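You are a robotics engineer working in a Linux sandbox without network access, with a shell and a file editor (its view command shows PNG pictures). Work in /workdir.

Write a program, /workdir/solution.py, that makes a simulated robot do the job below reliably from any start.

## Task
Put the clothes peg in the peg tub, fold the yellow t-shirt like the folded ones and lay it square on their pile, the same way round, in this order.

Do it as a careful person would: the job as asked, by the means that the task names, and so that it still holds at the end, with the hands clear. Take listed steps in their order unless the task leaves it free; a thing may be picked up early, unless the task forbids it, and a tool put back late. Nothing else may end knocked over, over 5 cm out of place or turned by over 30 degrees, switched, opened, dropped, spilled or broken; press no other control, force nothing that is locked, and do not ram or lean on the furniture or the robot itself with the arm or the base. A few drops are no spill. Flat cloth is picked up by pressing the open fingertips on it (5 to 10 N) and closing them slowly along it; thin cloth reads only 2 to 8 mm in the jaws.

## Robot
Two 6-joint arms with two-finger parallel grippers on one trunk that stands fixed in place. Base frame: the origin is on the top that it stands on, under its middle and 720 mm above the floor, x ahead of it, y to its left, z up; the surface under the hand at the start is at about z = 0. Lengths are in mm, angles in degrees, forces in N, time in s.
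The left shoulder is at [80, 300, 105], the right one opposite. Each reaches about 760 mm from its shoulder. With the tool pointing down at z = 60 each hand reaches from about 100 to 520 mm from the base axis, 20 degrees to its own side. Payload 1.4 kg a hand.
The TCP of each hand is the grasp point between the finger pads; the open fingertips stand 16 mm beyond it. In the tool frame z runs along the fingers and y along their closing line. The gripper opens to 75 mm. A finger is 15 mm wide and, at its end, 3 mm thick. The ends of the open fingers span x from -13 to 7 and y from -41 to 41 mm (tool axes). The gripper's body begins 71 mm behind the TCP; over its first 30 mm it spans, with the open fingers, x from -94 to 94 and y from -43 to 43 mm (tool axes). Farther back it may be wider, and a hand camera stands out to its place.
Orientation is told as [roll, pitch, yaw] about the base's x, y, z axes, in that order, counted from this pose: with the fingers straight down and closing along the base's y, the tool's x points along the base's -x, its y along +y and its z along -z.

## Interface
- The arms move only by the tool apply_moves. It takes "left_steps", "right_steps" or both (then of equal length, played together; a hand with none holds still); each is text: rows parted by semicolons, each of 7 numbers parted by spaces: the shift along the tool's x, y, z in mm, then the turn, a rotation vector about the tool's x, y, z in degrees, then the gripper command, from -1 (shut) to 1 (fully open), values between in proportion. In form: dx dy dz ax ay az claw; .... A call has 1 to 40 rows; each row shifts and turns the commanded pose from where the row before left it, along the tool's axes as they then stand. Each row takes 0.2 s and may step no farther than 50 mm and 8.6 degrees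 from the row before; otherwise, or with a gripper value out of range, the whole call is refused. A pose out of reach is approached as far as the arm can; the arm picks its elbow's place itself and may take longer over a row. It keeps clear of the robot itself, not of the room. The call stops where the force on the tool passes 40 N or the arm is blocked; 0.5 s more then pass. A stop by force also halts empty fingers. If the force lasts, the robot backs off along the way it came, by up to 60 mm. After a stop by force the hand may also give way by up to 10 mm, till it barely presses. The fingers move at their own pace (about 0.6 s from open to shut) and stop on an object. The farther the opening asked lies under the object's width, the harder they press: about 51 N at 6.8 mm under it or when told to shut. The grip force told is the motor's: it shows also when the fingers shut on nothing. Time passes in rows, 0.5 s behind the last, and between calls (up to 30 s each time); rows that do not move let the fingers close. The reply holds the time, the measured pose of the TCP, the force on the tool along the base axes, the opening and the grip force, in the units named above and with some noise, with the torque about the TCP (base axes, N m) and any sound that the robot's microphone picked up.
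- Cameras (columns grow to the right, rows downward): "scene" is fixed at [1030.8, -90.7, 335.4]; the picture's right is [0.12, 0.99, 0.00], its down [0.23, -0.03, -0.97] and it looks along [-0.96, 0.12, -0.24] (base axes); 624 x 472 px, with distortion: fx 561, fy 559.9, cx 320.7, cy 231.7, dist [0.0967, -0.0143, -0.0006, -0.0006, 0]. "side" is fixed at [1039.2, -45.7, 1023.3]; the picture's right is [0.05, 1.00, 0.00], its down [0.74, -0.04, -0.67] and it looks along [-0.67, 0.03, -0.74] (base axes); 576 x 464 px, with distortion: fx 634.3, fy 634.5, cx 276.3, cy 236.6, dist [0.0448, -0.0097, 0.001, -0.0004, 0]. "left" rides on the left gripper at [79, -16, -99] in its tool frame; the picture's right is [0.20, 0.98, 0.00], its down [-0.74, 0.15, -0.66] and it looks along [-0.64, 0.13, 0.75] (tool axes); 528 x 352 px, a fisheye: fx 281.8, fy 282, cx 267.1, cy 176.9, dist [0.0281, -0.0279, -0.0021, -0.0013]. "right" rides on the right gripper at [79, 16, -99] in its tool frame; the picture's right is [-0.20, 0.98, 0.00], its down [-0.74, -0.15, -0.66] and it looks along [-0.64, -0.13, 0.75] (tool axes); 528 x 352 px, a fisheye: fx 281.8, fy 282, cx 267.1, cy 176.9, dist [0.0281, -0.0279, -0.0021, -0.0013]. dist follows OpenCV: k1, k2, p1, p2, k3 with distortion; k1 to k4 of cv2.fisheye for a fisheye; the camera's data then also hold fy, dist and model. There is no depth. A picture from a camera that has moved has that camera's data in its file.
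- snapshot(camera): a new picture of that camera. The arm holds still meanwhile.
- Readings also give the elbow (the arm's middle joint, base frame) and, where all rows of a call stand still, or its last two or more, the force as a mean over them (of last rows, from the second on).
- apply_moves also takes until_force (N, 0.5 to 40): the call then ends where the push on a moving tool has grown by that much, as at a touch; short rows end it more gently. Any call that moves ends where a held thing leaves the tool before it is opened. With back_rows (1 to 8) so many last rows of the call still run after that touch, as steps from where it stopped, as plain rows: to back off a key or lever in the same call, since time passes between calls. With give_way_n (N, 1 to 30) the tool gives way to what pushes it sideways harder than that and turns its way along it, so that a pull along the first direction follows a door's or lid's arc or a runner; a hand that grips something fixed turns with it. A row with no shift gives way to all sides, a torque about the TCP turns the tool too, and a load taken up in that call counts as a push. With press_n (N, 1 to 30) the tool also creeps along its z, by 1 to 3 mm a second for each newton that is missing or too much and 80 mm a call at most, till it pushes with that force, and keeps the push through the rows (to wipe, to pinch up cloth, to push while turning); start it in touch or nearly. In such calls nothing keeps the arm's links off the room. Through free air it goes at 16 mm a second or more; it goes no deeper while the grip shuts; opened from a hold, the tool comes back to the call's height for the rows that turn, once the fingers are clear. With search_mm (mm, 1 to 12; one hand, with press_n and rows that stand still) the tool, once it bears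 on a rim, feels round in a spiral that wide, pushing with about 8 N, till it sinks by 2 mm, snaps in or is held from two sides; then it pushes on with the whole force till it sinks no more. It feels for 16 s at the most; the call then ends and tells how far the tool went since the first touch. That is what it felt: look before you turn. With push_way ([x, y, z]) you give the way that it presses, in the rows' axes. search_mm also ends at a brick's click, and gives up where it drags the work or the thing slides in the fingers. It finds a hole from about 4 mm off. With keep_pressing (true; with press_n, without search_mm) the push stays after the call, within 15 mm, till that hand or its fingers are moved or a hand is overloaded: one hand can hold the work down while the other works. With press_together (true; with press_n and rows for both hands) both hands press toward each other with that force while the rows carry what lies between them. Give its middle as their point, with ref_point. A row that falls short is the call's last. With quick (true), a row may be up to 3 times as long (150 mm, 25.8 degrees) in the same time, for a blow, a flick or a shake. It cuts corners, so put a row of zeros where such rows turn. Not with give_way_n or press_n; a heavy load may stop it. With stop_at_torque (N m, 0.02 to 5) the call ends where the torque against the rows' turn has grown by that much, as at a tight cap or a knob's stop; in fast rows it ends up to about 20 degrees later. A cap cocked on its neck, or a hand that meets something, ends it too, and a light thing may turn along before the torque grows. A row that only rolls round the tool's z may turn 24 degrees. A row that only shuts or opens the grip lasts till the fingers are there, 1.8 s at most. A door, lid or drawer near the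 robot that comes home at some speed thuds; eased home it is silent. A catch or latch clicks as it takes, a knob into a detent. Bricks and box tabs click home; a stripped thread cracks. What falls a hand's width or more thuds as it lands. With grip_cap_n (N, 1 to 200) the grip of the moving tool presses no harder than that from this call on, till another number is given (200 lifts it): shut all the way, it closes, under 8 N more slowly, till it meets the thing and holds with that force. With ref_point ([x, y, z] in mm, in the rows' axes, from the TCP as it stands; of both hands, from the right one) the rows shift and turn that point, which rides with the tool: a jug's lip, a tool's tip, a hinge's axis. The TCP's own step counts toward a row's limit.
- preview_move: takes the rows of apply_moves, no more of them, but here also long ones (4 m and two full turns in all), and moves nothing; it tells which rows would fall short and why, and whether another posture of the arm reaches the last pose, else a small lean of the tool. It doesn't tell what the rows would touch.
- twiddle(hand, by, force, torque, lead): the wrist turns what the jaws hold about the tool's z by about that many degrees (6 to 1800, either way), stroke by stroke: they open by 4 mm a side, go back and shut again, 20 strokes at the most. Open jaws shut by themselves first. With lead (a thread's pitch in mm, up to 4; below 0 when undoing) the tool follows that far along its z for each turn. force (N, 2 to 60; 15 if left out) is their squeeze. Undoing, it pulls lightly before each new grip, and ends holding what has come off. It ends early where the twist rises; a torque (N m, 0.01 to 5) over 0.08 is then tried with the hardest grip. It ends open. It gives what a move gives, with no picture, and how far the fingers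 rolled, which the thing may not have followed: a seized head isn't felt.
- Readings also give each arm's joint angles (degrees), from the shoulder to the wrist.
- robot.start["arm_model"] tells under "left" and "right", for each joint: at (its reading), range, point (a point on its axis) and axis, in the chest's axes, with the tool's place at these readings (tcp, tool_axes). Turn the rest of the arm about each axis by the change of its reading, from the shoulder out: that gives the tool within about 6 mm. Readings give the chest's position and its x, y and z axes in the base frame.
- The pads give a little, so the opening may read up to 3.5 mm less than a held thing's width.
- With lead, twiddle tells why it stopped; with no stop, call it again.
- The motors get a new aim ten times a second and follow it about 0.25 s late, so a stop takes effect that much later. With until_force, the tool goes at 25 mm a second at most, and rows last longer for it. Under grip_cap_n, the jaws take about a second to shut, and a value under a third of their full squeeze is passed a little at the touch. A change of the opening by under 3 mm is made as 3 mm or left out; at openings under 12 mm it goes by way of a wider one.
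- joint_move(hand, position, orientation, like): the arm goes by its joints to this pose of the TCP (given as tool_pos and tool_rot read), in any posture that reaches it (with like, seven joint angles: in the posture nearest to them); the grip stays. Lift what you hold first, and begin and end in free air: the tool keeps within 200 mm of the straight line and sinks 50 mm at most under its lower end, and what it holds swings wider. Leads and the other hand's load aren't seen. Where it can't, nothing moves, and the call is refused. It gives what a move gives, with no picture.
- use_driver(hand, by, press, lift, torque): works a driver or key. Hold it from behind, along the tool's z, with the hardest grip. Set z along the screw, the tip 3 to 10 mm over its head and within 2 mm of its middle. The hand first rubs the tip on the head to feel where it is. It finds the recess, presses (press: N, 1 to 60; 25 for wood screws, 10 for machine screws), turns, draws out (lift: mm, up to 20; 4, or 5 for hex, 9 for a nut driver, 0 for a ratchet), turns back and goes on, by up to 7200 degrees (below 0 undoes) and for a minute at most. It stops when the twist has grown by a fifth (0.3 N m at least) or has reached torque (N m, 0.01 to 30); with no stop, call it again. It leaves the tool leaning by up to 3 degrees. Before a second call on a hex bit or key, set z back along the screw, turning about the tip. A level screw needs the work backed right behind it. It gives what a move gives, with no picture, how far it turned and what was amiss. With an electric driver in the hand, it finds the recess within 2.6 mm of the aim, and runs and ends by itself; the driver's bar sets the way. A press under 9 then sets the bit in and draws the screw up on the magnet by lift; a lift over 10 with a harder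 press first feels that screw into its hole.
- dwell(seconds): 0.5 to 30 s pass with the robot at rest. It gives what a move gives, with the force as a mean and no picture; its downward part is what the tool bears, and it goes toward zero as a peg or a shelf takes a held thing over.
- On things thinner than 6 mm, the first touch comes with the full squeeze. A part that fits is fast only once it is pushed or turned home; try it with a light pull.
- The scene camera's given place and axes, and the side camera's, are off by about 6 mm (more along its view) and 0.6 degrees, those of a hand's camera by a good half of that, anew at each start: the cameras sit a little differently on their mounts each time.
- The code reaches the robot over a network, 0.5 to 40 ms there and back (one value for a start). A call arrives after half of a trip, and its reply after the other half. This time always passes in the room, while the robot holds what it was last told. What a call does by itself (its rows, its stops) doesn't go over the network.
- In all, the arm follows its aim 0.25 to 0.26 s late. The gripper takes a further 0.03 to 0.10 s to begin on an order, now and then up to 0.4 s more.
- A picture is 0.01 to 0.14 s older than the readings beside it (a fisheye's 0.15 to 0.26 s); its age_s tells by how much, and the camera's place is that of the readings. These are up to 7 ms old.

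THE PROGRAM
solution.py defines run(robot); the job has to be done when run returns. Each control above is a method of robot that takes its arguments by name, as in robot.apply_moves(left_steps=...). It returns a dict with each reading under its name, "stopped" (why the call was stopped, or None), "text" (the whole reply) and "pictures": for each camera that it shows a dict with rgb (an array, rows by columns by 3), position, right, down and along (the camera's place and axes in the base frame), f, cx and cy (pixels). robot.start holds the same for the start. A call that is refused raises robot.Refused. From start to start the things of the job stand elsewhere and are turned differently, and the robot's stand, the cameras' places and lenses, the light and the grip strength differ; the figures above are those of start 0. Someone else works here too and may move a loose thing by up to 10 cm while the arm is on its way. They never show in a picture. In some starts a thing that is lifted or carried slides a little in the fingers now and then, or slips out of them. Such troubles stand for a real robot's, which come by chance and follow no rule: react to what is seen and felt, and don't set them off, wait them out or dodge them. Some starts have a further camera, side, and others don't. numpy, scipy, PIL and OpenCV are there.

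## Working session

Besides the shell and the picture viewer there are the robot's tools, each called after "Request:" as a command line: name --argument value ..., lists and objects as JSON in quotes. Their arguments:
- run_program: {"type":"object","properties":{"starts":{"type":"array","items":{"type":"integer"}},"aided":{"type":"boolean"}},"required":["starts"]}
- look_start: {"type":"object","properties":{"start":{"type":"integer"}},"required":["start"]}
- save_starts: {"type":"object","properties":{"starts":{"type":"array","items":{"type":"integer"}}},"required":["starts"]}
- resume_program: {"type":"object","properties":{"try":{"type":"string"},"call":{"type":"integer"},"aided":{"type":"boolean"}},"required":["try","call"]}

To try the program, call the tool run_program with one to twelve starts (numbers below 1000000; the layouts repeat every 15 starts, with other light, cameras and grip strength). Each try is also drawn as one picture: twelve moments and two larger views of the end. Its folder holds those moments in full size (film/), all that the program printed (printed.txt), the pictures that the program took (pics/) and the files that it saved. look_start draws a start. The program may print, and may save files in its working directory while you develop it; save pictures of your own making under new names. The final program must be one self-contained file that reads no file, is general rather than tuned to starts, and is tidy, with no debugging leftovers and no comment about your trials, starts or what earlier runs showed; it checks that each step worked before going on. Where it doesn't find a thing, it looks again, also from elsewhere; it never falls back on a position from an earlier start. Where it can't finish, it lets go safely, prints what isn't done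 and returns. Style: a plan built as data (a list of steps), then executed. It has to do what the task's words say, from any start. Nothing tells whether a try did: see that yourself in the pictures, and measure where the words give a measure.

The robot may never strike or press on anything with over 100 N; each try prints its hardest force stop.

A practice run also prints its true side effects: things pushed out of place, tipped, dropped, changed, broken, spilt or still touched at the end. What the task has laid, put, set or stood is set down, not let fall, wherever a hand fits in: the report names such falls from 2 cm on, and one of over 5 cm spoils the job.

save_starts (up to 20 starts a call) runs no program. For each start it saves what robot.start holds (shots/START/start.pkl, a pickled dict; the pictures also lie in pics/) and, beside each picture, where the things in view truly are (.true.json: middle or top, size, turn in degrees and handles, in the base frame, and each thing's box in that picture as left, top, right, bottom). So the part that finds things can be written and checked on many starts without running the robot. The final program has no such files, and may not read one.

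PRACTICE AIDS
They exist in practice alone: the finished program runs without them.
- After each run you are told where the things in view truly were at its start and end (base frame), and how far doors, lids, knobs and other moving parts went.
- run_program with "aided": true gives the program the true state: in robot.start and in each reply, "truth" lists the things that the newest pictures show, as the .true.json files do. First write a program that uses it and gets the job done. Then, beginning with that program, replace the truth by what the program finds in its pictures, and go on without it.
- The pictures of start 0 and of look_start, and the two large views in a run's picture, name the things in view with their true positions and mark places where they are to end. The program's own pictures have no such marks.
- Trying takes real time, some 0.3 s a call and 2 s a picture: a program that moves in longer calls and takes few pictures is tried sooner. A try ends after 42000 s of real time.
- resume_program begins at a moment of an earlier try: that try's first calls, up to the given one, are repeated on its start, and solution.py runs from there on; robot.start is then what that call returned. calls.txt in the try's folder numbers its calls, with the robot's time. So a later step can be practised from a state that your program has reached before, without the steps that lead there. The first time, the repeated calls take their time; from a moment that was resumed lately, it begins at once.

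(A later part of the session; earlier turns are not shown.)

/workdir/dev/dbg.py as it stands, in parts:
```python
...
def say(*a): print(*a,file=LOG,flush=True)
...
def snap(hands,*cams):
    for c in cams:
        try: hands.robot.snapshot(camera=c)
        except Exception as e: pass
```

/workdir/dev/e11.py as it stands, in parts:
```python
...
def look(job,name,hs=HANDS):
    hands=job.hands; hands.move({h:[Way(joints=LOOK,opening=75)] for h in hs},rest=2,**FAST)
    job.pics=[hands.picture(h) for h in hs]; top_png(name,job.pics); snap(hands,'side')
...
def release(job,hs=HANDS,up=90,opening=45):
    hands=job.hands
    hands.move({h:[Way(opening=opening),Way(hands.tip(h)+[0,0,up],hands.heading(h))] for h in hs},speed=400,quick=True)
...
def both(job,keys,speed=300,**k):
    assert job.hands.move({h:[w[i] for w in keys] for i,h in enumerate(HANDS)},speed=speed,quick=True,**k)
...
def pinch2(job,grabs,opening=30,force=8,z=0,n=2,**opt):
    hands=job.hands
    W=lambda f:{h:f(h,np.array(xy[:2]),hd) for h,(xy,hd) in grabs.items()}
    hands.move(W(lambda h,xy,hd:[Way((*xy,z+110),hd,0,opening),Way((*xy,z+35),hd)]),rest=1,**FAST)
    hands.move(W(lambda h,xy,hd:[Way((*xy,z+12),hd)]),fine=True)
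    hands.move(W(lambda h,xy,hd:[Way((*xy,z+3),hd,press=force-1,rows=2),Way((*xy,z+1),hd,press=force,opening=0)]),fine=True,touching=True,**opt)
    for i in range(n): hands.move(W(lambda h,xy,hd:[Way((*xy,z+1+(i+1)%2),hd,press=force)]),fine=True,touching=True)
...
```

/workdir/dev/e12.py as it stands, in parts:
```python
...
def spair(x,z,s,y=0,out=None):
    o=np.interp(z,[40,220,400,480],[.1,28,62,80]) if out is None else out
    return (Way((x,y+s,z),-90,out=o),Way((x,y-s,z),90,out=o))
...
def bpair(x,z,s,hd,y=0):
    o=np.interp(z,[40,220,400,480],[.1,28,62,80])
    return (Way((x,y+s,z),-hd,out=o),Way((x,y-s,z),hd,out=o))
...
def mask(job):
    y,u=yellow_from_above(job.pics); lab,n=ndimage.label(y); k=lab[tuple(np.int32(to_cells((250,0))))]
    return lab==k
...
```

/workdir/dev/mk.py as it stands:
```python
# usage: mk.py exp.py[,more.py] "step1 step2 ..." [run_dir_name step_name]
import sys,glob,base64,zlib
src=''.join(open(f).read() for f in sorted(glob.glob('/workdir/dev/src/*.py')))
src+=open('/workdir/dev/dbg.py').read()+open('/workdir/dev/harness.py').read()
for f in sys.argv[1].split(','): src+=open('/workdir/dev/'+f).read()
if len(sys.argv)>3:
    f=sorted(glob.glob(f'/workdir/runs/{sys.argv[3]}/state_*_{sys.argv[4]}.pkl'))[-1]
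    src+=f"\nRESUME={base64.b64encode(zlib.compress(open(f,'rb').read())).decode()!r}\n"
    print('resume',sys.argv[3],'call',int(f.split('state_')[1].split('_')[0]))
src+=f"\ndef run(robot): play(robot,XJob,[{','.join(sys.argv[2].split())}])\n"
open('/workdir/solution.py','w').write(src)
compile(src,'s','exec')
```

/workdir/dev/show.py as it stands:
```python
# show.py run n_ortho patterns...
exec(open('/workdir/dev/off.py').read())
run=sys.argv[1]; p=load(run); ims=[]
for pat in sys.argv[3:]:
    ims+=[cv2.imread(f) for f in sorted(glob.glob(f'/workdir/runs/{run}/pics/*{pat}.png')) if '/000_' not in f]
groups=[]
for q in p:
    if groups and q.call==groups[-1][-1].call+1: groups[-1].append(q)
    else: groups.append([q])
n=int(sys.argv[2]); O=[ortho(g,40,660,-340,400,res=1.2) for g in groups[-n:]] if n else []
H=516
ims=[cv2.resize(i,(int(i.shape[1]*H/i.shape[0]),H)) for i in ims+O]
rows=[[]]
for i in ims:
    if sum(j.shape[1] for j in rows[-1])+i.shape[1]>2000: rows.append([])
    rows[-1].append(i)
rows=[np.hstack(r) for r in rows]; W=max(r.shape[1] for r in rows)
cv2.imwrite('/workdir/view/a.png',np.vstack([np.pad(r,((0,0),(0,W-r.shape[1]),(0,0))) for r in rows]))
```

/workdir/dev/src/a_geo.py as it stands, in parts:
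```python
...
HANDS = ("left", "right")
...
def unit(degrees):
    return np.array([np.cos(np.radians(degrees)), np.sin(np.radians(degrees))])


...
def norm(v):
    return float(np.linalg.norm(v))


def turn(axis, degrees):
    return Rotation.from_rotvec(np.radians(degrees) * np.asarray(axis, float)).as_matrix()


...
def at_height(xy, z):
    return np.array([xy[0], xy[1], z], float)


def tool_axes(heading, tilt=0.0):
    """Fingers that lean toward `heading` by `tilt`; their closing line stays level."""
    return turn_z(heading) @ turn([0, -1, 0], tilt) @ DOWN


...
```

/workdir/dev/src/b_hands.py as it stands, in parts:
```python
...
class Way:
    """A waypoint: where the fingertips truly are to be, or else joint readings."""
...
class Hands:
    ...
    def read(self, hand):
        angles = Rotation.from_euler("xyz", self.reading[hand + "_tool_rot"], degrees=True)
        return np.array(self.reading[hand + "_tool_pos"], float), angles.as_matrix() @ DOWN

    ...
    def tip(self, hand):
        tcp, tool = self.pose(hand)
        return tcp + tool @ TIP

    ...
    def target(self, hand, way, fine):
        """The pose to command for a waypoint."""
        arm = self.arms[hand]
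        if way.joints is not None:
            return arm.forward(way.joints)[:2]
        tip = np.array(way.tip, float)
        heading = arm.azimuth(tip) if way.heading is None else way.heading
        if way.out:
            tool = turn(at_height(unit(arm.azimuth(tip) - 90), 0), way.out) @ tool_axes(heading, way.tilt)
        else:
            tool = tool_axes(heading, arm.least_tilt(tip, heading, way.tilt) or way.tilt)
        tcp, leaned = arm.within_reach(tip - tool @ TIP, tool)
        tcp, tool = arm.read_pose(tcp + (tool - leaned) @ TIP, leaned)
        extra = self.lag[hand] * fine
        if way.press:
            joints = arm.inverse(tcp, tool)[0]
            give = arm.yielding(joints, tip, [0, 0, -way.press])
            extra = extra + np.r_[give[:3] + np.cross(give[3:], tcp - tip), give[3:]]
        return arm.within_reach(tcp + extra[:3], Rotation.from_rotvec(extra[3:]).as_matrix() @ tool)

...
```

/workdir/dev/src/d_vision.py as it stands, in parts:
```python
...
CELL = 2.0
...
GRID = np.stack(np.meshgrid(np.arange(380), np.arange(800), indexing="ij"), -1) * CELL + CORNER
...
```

View /workdir/view/a.png

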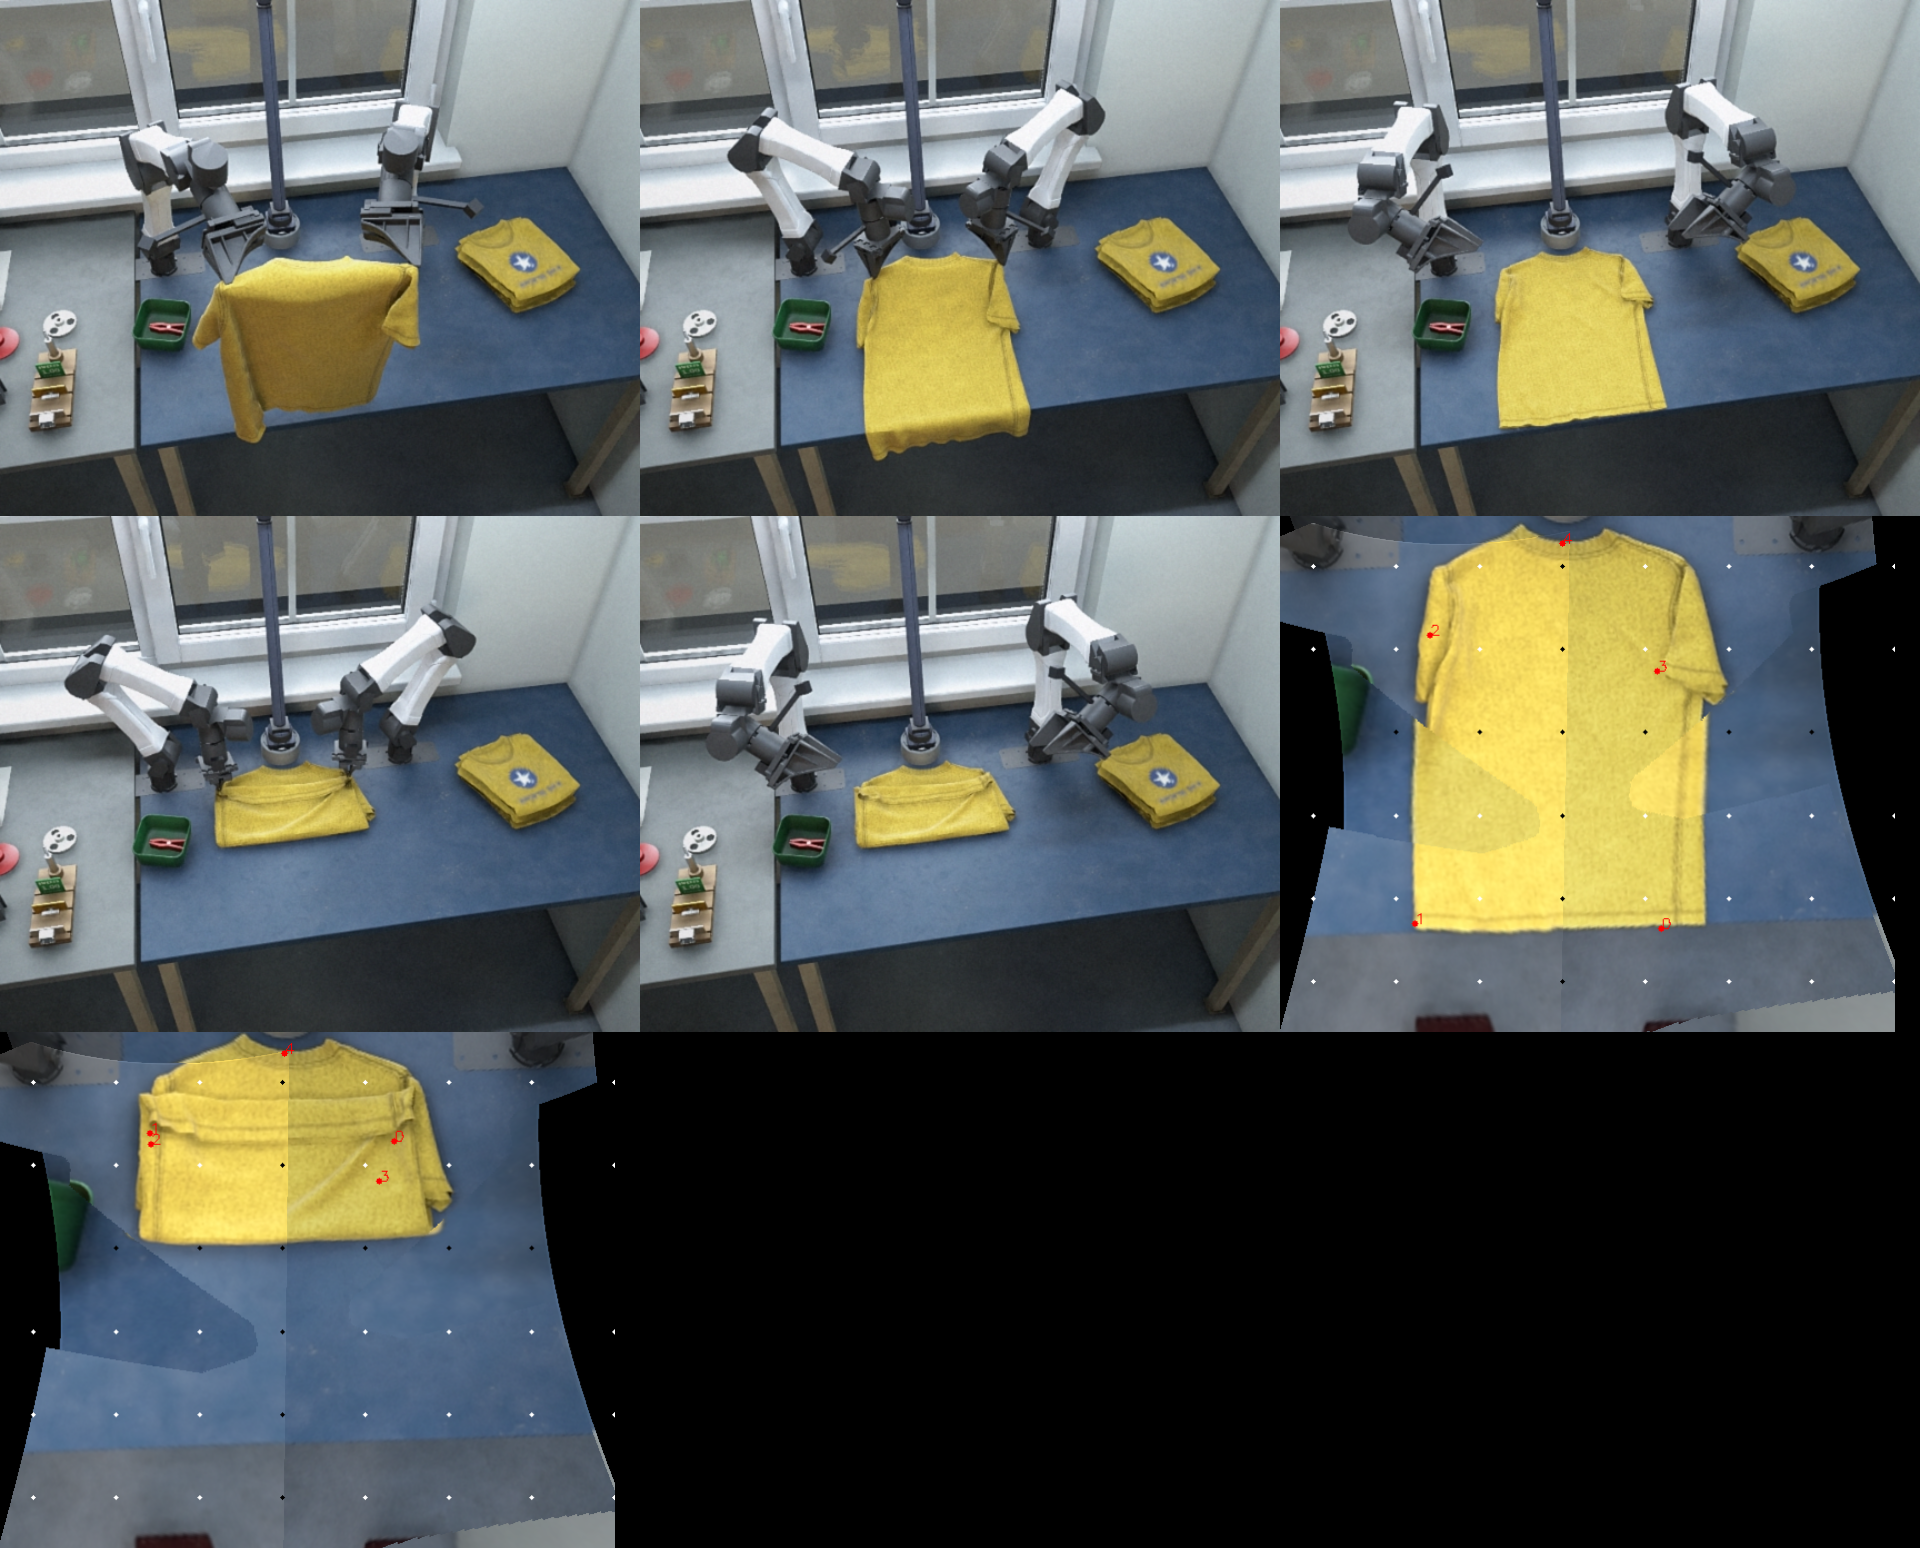

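```bash
cd /workdir; cat >> dev/e12.py <<'E'
def sleeves2(job):
    hands=job.hands
    pinch2(job,{'left':((512,140),-125),'right':((243,-66),88)},n=0,z=1)
    both(job,[(Way((480,185,110),-110,out=15),Way((270,-90,110),88,out=5)),spair(400,300,170,20),spair(480,470,175)],speed=300)
    s=185
    for _ in range(5):
        both(job,[spair(480,470,s)],touching=True,speed=150)
        got=norm(hands.tip('left')-hands.tip('right'))/2; say('half span',s,got)
        if s-got>7: break
        s+=10
    job.s=got-2; snap(hands,'side')
def lay_c(job):
    hands=job.hands; s=job.s; y=0
    both(job,[bpair(555,460,s,90,y)],rest=4,speed=150)
    both(job,[bpair(555,420,s,90,y),bpair(490,350,s,90,y),bpair(350,215,s,90,y),bpair(220,100,s,95,y)],speed=200); snap(hands,'side')
    both(job,[bpair(160,60,s,110,y),bpair(160,14,s,110,y)],speed=200); snap(hands,'side')
def fold_sleeves(job):
    hands=job.hands; s=job.s; x=160; u=110; R=s-u
    W=lambda sg,d,z,hd=110,o=.1:Way((x,sg*d,z),-sg*hd,out=o)
    both(job,[(W(1,s-20,R*.6),W(-1,s-20,R*.6)),(W(1,u+20,R,o=20),W(-1,u+20,R,o=20)),(W(1,u-R*.6,R*.7,o=30),W(-1,u+30,R,o=10)),(W(1,u-R+4,22,o=30),W(-1,u+30,R,o=10))],speed=150); snap(hands,'side')
    both(job,[(Way(opening=30),Way()),(W(1,u-R+40,100,o=30),Way()),(W(1,150,170,90,o=20),Way())],speed=250)
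    both(job,[(Way(),W(-1,u-R*.6,R*.7,o=30)),(Way(),W(-1,u-R+4,26,o=30))],speed=150)
    release(job,['right'],opening=30); look(job,'sleeves')
E
python3 dev/mk.py e11.py,e12.py "sleeves2 lay_c fold_sleeves" 024_start12 tilt_lay
```

```text
resume 024_start12 call 84
```

Request:
resume_program --try "024_start12" --call 84 --aided true

```text
start 12: the program ran to its end; ended at 135 s after 23 calls; force stops 0; side effects: none; picture: runs/027_start12/film.png
truly, at the start (base frame, mm): clothes peg middle [420.0, -144.0, 9.0], turned -140.0 degrees; tub top [239.0, -137.0, 4.0], turned 77.0 degrees; yellow t-shirt middle [257.0, 174.0, 26.0], its own corners (two of the hem, then the upper outer ends) [[303.0, 212.0, 6.0], [292.0, 160.0, 2.0], [238.0, 203.0, 1.0], [302.0, 35.0, 7.0]], the middle of its top edge [230.0, 126.0, 2.0], 20% lying open; peg tub middle [239.0, -137.0, 25.0], turned 77.0 degrees; price sign middle [363.0, -535.0, 48.0], turned 90.0 degrees; coin plate middle [415.0, -535.0, 38.0], turned 90.0 degrees; parts block middle [383.0, -535.0, 24.0], turned 90.0 degrees; centre rod middle [310.0, -535.0, 70.0], turned 90.0 degrees; chute plate middle [475.0, -535.0, 35.0], turned 90.0 degrees; dosing wheel middle [213.0, -535.0, 21.0], turned 90.0 degrees; folded yellow t-shirt middle [204.0, 546.0, 31.0], turned 112.0 degrees; folded yellow t-shirt middle [208.0, 552.0, 52.0], turned 111.0 degrees; folded yellow t-shirt middle [207.0, 551.0, 10.0], turned 109.0 degrees; coin box middle [392.0, -661.0, 51.0], turned 105.0 degrees; domed lid middle [248.0, -665.0, 24.0], turned 90.0 degrees
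truly, at the end (base frame, mm): clothes peg middle [264.0, -296.0, 13.0], turned -105.0 degrees; tub top [263.0, -304.0, 4.0], turned 75.0 degrees; yellow t-shirt middle [280.0, -20.0, 9.0], its own corners (two of the hem, then the upper outer ends) [[513.0, 108.0, 7.0], [539.0, -164.0, 7.0], [147.0, -108.0, 10.0], [157.0, 31.0, 28.0]], the middle of its top edge [74.0, -20.0, 2.0], 57% lying open; peg tub middle [263.0, -304.0, 25.0], turned 75.0 degrees; centre rod middle [310.0, -535.0, 70.0], turned 90.0 degrees
```

```bash
cd /workdir; cat runs/027_start12/log.txt | cut -c1-260 | tail -22; python3 dev/show.py 027_start12 1 side
```

```text
[85 2s 109+2.7] pinch2  |l [515,147,38]e[3,7,2] h-125 t0 lv-0.0 F[-9,5,-3] op30.6/0 |r [242,-69,37]e[-1,-3,1] h88 t0 lv-0.1 F[-1,-1,1] op29.7/0 T [[426,-168,2],[487,-248,2],[235,-159,1],[493,145,1]] [325,87,2]
[86 10s 110+1.7] pinch2  |l [512,141,14]e[0,1,1] h-125 t0 lv-0.1 F[-12,7,-3] op27.6/0 |r [244,-67,13]e[1,-1,0] h88 t0 lv-0.2 F[0,0,0] op29.7/0 T [[426,-168,2],[487,-248,2],[235,-159,1],[493,146,1]] [325,87,2]
[87 22s 112+1.6] pinch2  |l [510,139,-1]e[-2,-1,-3] h-125 t1 lv-0.7 F[1,-1,7] op4.2/57 |r [245,-66,1]e[2,0,-1] h88 t1 lv-0.4 F[1,1,8] op2.1/57 T [[426,-168,2],[486,-248,2],[224,-151,8],[506,138,1]] [326,87,3]
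[88 49s 115+2.9] both  |l [480,177,461]e[0,2,-9] h-55 t77 lv68.8 F[-4,0,-7] op3.6/57 |r [477,-172,460]e[-3,3,-10] h54 t77 lv-68.8 F[-5,-2,-9] op2.4/57 T [[554,158,114],[502,-147,65],[439,-225,406],[495,150,438]] [429,-22,390]
[89 57s 116+0.9] both  |l [482,186,464]e[2,1,-6] h-55 t77 lv69.7 F[-4,0,-8] op3.6/58 |r [479,-182,463]e[-1,3,-7] h55 t77 lv-70.0 F[-1,0,-1] op2.4/57 T [[536,145,113],[480,-150,69],[441,-238,411],[496,158,440]] [432,-25,405]
half span 185 183.79501123214516
[90 63s 117+0.7] both  |l [482,195,463]e[2,0,-7] h-58 t76 lv70.6 F[-2,-1,-4] op3.6/57 |r [481,-190,463]e[1,5,-7] h56 t77 lv-71.3 F[-2,0,-5] op2.4/57 T [[542,135,112],[502,-152,73],[442,-245,411],[498,168,439]] [438,-24,414]
half span 195 192.38034837425397
[91 69s 117+0.8] both  |l [482,200,464]e[2,-5,-6] h-58 t77 lv71.3 F[2,-3,3] op3.6/57 |r [482,-198,464]e[2,7,-6] h58 t77 lv-72.0 F[5,2,7] op2.4/58 T [[538,129,114],[509,-151,77],[444,-253,411],[498,173,440]] [437,-25,427]
half span 205 198.87748966857075
[92 75s 118+0.7] both  |l [482,206,463]e[2,-9,-7] h-62 t77 lv72.2 F[3,-4,5] op3.6/57 |r [483,-202,462]e[3,13,-8] h61 t77 lv-72.3 F[-1,3,-1] op2.4/57 T [[537,128,113],[512,-149,78],[446,-258,409],[498,178,438]] [433,-24,438]
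half span 215 203.88476653834152
== lay_c
[94 88s 120+2.0] both  |l [555,197,457]e[0,-5,-3] h-62 t76 lv71.4 F[-3,1,-4] op3.6/58 |r [551,-195,458]e[-4,7,-2] h64 t75 lv-71.3 F[-2,0,-4] op2.4/57 T [[589,133,102],[541,-158,69],[512,-256,408],[569,168,432]] [507,-27,415]
[95 114s 124+3.4] both  |l [229,200,103]e[9,-2,3] h-94 t11 lv9.9 F[3,0,0] op3.6/56 |r [229,-196,103]e[9,6,3] h95 t11 lv-10.0 F[1,-2,-2] op2.1/57 T [[560,138,-22],[557,-167,-43],[237,-265,71],[228,188,76]] [179,-14,77]
[97 126s 125+1.5] both  |l [166,199,16]e[6,-3,2] h-109 t2 lv1.4 F[-1,0,1] op3.6/57 |r [169,-198,12]e[9,4,-2] h109 t2 lv-1.7 F[-3,-2,0] op2.1/57 T [[523,147,5],[543,-167,1],[195,-254,1],[167,199,5]] [108,-13,2]
== fold_sleeves
[99 147s 128+2.5] both  |l [163,28,24]e[3,6,2] h-106 t30 lv19.0 F[0,4,1] op3.6/57 |r [162,-143,88]e[2,-3,-4] h109 t10 lv-8.1 F[-1,-1,-1] op2.1/57 T [[513,108,7],[541,-164,2],[155,-215,61],[158,26,18]] [75,-20,2]
[101 161s 130+2.0] both  |l [160,148,167]e[0,-2,-3] h-89 t20 lv11.1 F[-3,-3,-2] op29.7/0 |r [163,-143,88] h109 t10 lv-8.1 F[-1,-2,-1] op2.1/57 T [[513,108,7],[541,-164,2],[155,-215,61],[157,31,28]] [75,-21,2]
[102 170s 131+1.5] both  |l [161,148,167] h-89 t20 lv11.2 F[-1,-1,-2] op29.7/0 |r [163,-23,24]e[3,-1,-2] h106 t29 lv-18.7 F[2,-1,3] op2.1/57 T [[513,108,7],[539,-163,8],[148,-107,14],[157,31,28]] [74,-20,2]
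[103 178s 132+1.3] release  right hand out of reach, approached as far as the arm can: row 3 (row 3: the arm would meet the other arm; short by 38.0 mm and 12.0 degrees) |r [165,-27,78]e[2,-3,-36] h107 t12 lv-7.7 F[-3,-4,-2] op30.3/0 T [[513,108,7],[539,-164,7
[104 179s 135+2.6] look  |l [336,204,321] h98 t59 lv-32.5 F[-2,-1,-1] op75.0/0 |r [343,-180,344] h-94 t64 lv40.0 F[-1,-1,-2] op75.0/0 T [[513,108,7],[539,-164,7],[147,-108,10],[157,31,28]] [74,-20,2]
```

View /workdir/view/a.png

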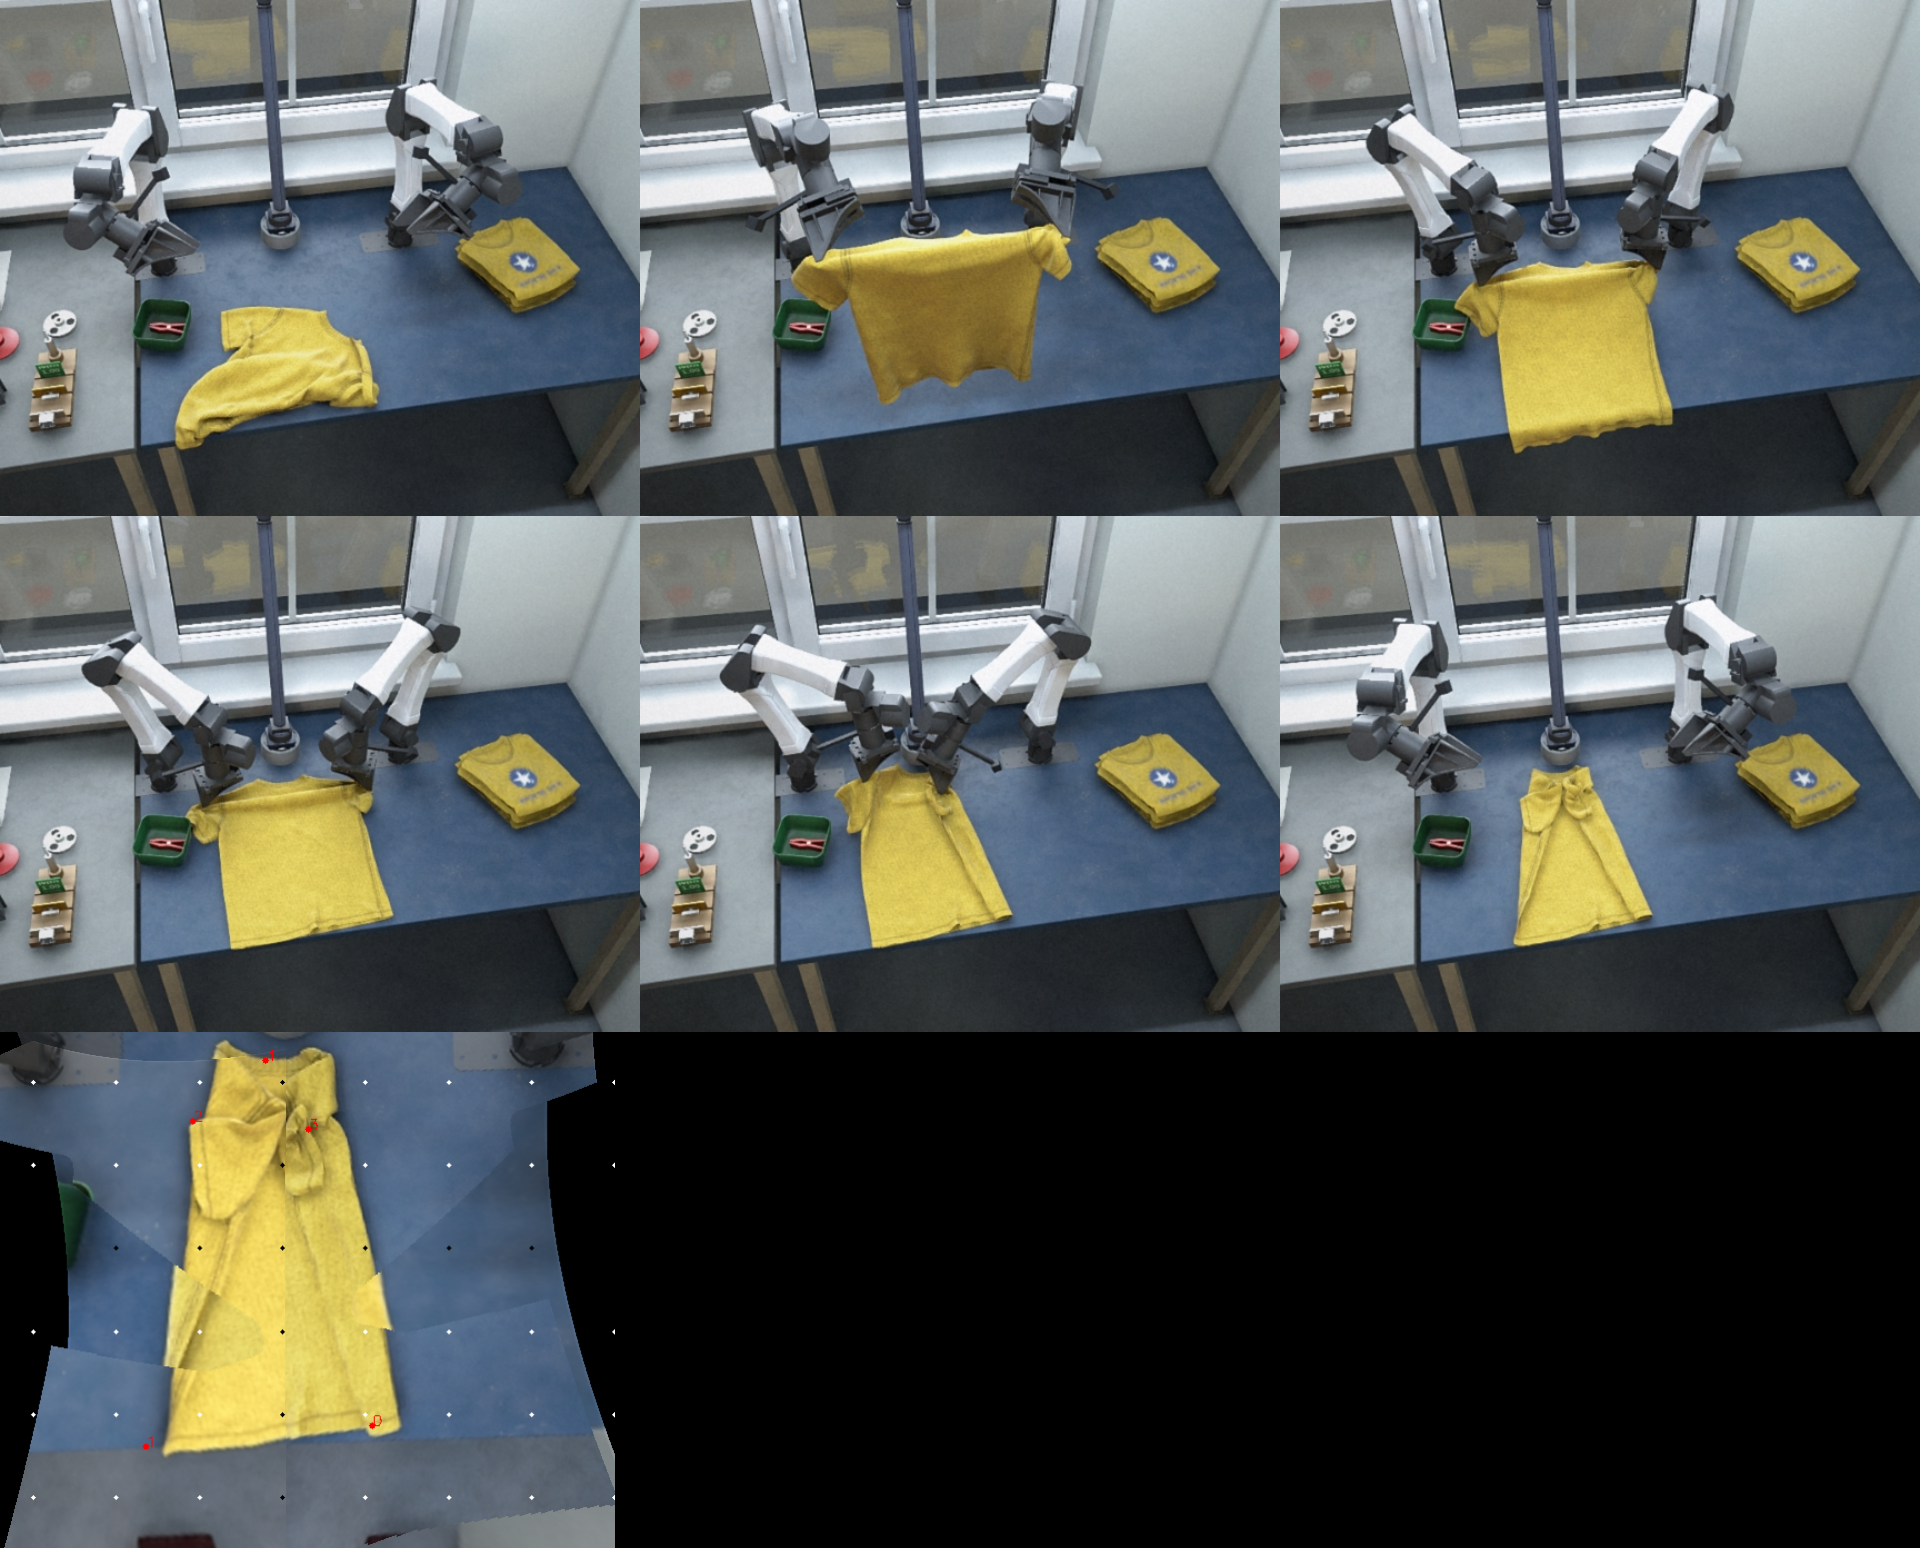

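```bash
cd /workdir; cat >> dev/e12.py <<'E'
def let_go(job):
    release(job,opening=35); look(job,'flat')
def lean(tip,hd,bear,deg):
    w=Way(tip,hd); w.lean=(bear,deg); return w
def hems(job):
    hands=job.hands; m=mask(job); P=GRID[m]
    row=P[abs(P[:,0]-490)<10]; yl,yr=row[:,1].max(),row[:,1].min(); mid=P[abs(P[:,0]-330)<10][:,1]; y0=(mid.max()+mid.min())/2; job.y0=y0; say('edges',yl,yr,y0)
    xg=500; yc=(yl+yr)/2; s=(yl-yr)/2-10
    pinch2(job,{'left':((xg,yc+s),-12),'right':((xg,yc-s),12)},n=0)
    W=lambda u,z,d:(lean((xg,yc+u,z),-10,-90,d),lean((xg,yc-u,z),10,90,d))
    both(job,[W(s-18,38,8),W(112,56,20),W(75,42,28),W(56,16,30)],speed=120); snap(hands,'side')
    both(job,[(Way(opening=22),)*2,W(75,60,28),W(130,130,10)],speed=250)
    look(job,'hems')
def sleeves3(job):
    hands=job.hands; m=mask(job); d=ndimage.distance_transform_edt(m)*CELL; y0=job.y0; G={}
    for h,sg in zip(HANDS,(1,-1)):
        P=GRID[(d>=17)&(GRID[...,0]<300)]; G[h]=P[np.argmax(sg*P[:,1]+.25*P[:,0])]
    say(G,y0)
    pinch2(job,{'left':(G['left'],25),'right':(G['right'],-25)},n=0)
    f=122
    def W(h,a,z=None,d=0):
        sg=1 if h=='left' else -1; R=sg*(G[h][1]-y0)-f
        return lean((G[h][0],y0+sg*(f+R*a),R*.9*np.sqrt(1-a*a)**1.3 if z is None else z),sg*np.interp(a,[0,1],[0,25]),-90*sg,d)
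    l,r=HANDS
    both(job,[(W(l,.7),W(r,.7)),(W(l,0,d=15),W(r,0,d=15)),(W(l,-.6,d=28),W(r,0,d=15)),(W(l,-1,20,30),W(r,0,d=15))],speed=140); snap(hands,'side')
    both(job,[(Way(opening=25),Way()),(W(l,-.7,90,30),Way()),(W(l,.6,170,10),W(r,-.6,d=28)),(Way(),W(r,-1,24,30)),(Way(),Way(opening=25)),(Way(),W(r,-.7,90,30))],speed=200)
    look(job,'strip')
E
python3 - <<'E'
p='/workdir/dev/src/b_hands.py'; s=open(p).read()
s=s.replace("""        if way.out:
""","""        if hasattr(way, "lean"):
            tool = turn(at_height(unit(way.lean[0] - 90), 0), way.lean[1]) @ tool_axes(heading)
        elif way.out:
""")
open(p,'w').write(s)
E
python3 dev/mk.py e11.py,e12.py "let_go hems sleeves3" 027_start12 lay_c
```

```text
resume 027_start12 call 98
```

Request:
resume_program --try "027_start12" --call 98 --aided true

```text
start 12: the program ran to its end; ended at 152 s after 25 calls; force stops 2, the hardest at 55 N; side effects: none; picture: runs/028_start12/film.png
truly, at the start (base frame, mm): clothes peg middle [420.0, -144.0, 9.0], turned -140.0 degrees; tub top [239.0, -137.0, 4.0], turned 77.0 degrees; yellow t-shirt middle [257.0, 174.0, 26.0], its own corners (two of the hem, then the upper outer ends) [[303.0, 212.0, 6.0], [292.0, 160.0, 2.0], [238.0, 203.0, 1.0], [302.0, 35.0, 7.0]], the middle of its top edge [230.0, 126.0, 2.0], 20% lying open; peg tub middle [239.0, -137.0, 25.0], turned 77.0 degrees; price sign middle [363.0, -535.0, 48.0], turned 90.0 degrees; coin plate middle [415.0, -535.0, 38.0], turned 90.0 degrees; parts block middle [383.0, -535.0, 24.0], turned 90.0 degrees; centre rod middle [310.0, -535.0, 70.0], turned 90.0 degrees; chute plate middle [475.0, -535.0, 35.0], turned 90.0 degrees; dosing wheel middle [213.0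, -535.0, 21.0], turned 90.0 degrees; folded yellow t-shirt middle [204.0, 546.0, 31.0], turned 112.0 degrees; folded yellow t-shirt middle [208.0, 552.0, 52.0], turned 111.0 degrees; folded yellow t-shirt middle [207.0, 551.0, 10.0], turned 109.0 degrees; coin box middle [392.0, -661.0, 51.0], turned 105.0 degrees; domed lid middle [248.0, -665.0, 24.0], turned 90.0 degrees
truly, at the end (base frame, mm): clothes peg middle [254.0, -294.0, 13.0], turned -86.0 degrees; tub top [283.0, -301.0, 4.0], turned 88.0 degrees; yellow t-shirt middle [302.0, -23.0, 7.0], its own corners (two of the hem, then the upper outer ends) [[525.0, 57.0, 13.0], [547.0, -83.0, 16.0], [205.0, -260.0, 2.0], [192.0, 72.0, 26.0]], the middle of its top edge [94.0, -21.0, 2.0], 69% lying open; peg tub middle [283.0, -301.0, 25.0], turned 88.0 degrees; centre rod middle [310.0, -535.0, 70.0], turned 90.0 degrees; price sign middle [363.0, -535.0, 48.0], turned 90.0 degrees
```

```bash
cd /workdir; cat runs/028_start12/log.txt | cut -c1-260 | tail -22; python3 dev/show.py 028_start12 3 side
```

```text
== let_go
[99 145s 126+1.4] release  |l [167,201,104]e[2,2,-2] h-109 t1 lv0.0 F[-3,2,-4] op34.5/0 |r [171,-200,99]e[3,-2,-3] h109 t1 lv0.0 F[-1,-1,-2] op35.1/0 T [[523,147,5],[543,-167,1],[191,-257,1],[162,200,11]] [103,-14,2]
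[100 147s 129+2.8] look  |l [338,204,329] h98 t59 lv-32.8 F[-1,-1,-2] op74.7/0 |r [343,-179,339] h-93 t64 lv40.3 F[0,0,0] op75.0/0 T [[523,147,5],[543,-167,1],[191,-257,1],[162,200,11]] [103,-14,2]
== hems
edges 186.0 -158.0 3.0
[104 151s 132+2.3] pinch2  |l [499,182,20]e[-1,6,-15] h-12 t3 lv0.4 F[-4,1,-4] op30.0/0 |r [505,-148,32]e[5,0,-3] h12 t4 lv-0.5 F[10,2,4] op29.7/0 T [[523,147,5],[543,-167,1],[191,-257,1],[162,200,11]] [103,-14,2]
[105 151s 132+0.7] pinch2  |l [502,177,24]e[2,1,12] h-12 t1 lv0.1 F[-14,5,-4] op30.0/0 |r [499,-150,16]e[-1,-2,4] h12 t2 lv-0.2 F[13,5,2] op29.7/0 T [[523,147,5],[543,-167,1],[191,-257,1],[162,200,11]] [103,-14,2]
[106 163s 134+1.7] pinch2  |l [498,172,0]e[-2,-4,-1] h-12 t2 lv-1.1 F[2,0,5] op2.1/57 |r [497,-148,0]e[-3,0,-1] h12 t1 lv-0.1 F[-1,0,6] op2.4/57 T [[519,150,9],[540,-169,7],[191,-257,1],[165,201,11]] [103,-14,2]
[107 183s 136+2.4] both  |l [503,80,13]e[3,10,-3] h-11 t29 lv-28.6 F[13,-4,3] op2.1/57 |r [503,-50,22]e[3,-8,6] h12 t29 lv28.5 F[-1,-2,0] op2.1/57 T [[523,63,21],[549,-84,19],[207,-256,8],[182,202,13]] [102,-15,2]
[109 194s 138+1.7] both  |l [499,147,137]e[-1,3,7] h-13 t20 lv-11.6 F[-8,1,-4] op22.2/0 |r [501,-117,128]e[1,-1,-2] h13 t20 lv12.1 F[13,4,5] op22.2/0 T [[524,54,20],[548,-84,17],[208,-256,8],[182,202,13]] [102,-15,2]
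[110 195s 140+1.9] look  |l [340,201,327] h98 t59 lv-32.5 F[0,2,2] op75.0/0 |r [342,-183,343] h-94 t64 lv40.8 F[0,4,-1] op75.0/0 T [[524,54,20],[548,-84,17],[208,-256,8],[182,202,13]] [102,-15,2]
== sleeves3
{'left': array([182., 196.]), 'right': array([ 232., -234.])} 3.0
[114 203s 142+2.3] pinch2  |l [185,196,36]e[3,0,1] h26 t0 lv-0.2 F[0,2,2] op30.3/0 |r [223,-233,46]e[-9,1,11] h-26 t2 lv0.0 F[-3,1,10] op30.0/0 T [[524,54,20],[548,-84,16],[205,-256,8],[182,202,13]] [102,-15,2]
[115 210s 143+1.0] pinch2 stopped in row 1 (right hand): the force on the tool passed its limit at 55 N (the readings are from after the stop); the commanded pose is now the measured one stops so far: 1, the hardest at 55 N stopped in row 1 (right hand): the f
[116 221s 144+1.2] pinch2 stopped in row 3 (right hand): the force on the tool passed its limit at 51 N (the readings are from after the stop); the commanded pose is now the measured one stops so far: 2, the hardest at 55 N stopped in row 3 (right hand): the f
[117 248s 147+2.5] both  stops so far: 2, the hardest at 55 N |l [184,58,18]e[2,4,-2] h0 t29 lv-29.0 F[-4,5,2] op3.9/57 |r [234,-120,96]e[2,-1,-8] h0 t14 lv13.9 F[-2,-2,-2] op0.0/43 T [[525,58,13],[547,-83,16],[205,-260,2],[192,64,12]] [93,-23,2]
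[119 262s 150+3.2] both  stops so far: 2, the hardest at 55 N |l [183,164,168]e[1,-3,-2] h14 t13 lv-13.3 F[0,0,-2] op24.9/0 |r [237,-39,82]e[5,-1,-8] h0 t30 lv29.5 F[-4,-1,-3] op24.9/0 T [[525,57,13],[547,-83,16],[205,-260,2],[192,72,26]] [94,-21,2]
[120 263s 152+1.7] look  stops so far: 2, the hardest at 55 N |l [341,199,323] h98 t59 lv-32.1 F[-2,-1,-1] op74.7/0 |r [343,-185,343] h-94 t64 lv40.6 F[1,1,-1] op75.0/0 T [[525,57,13],[547,-83,16],[205,-260,2],[192,72,26]] [94,-21,2]
```

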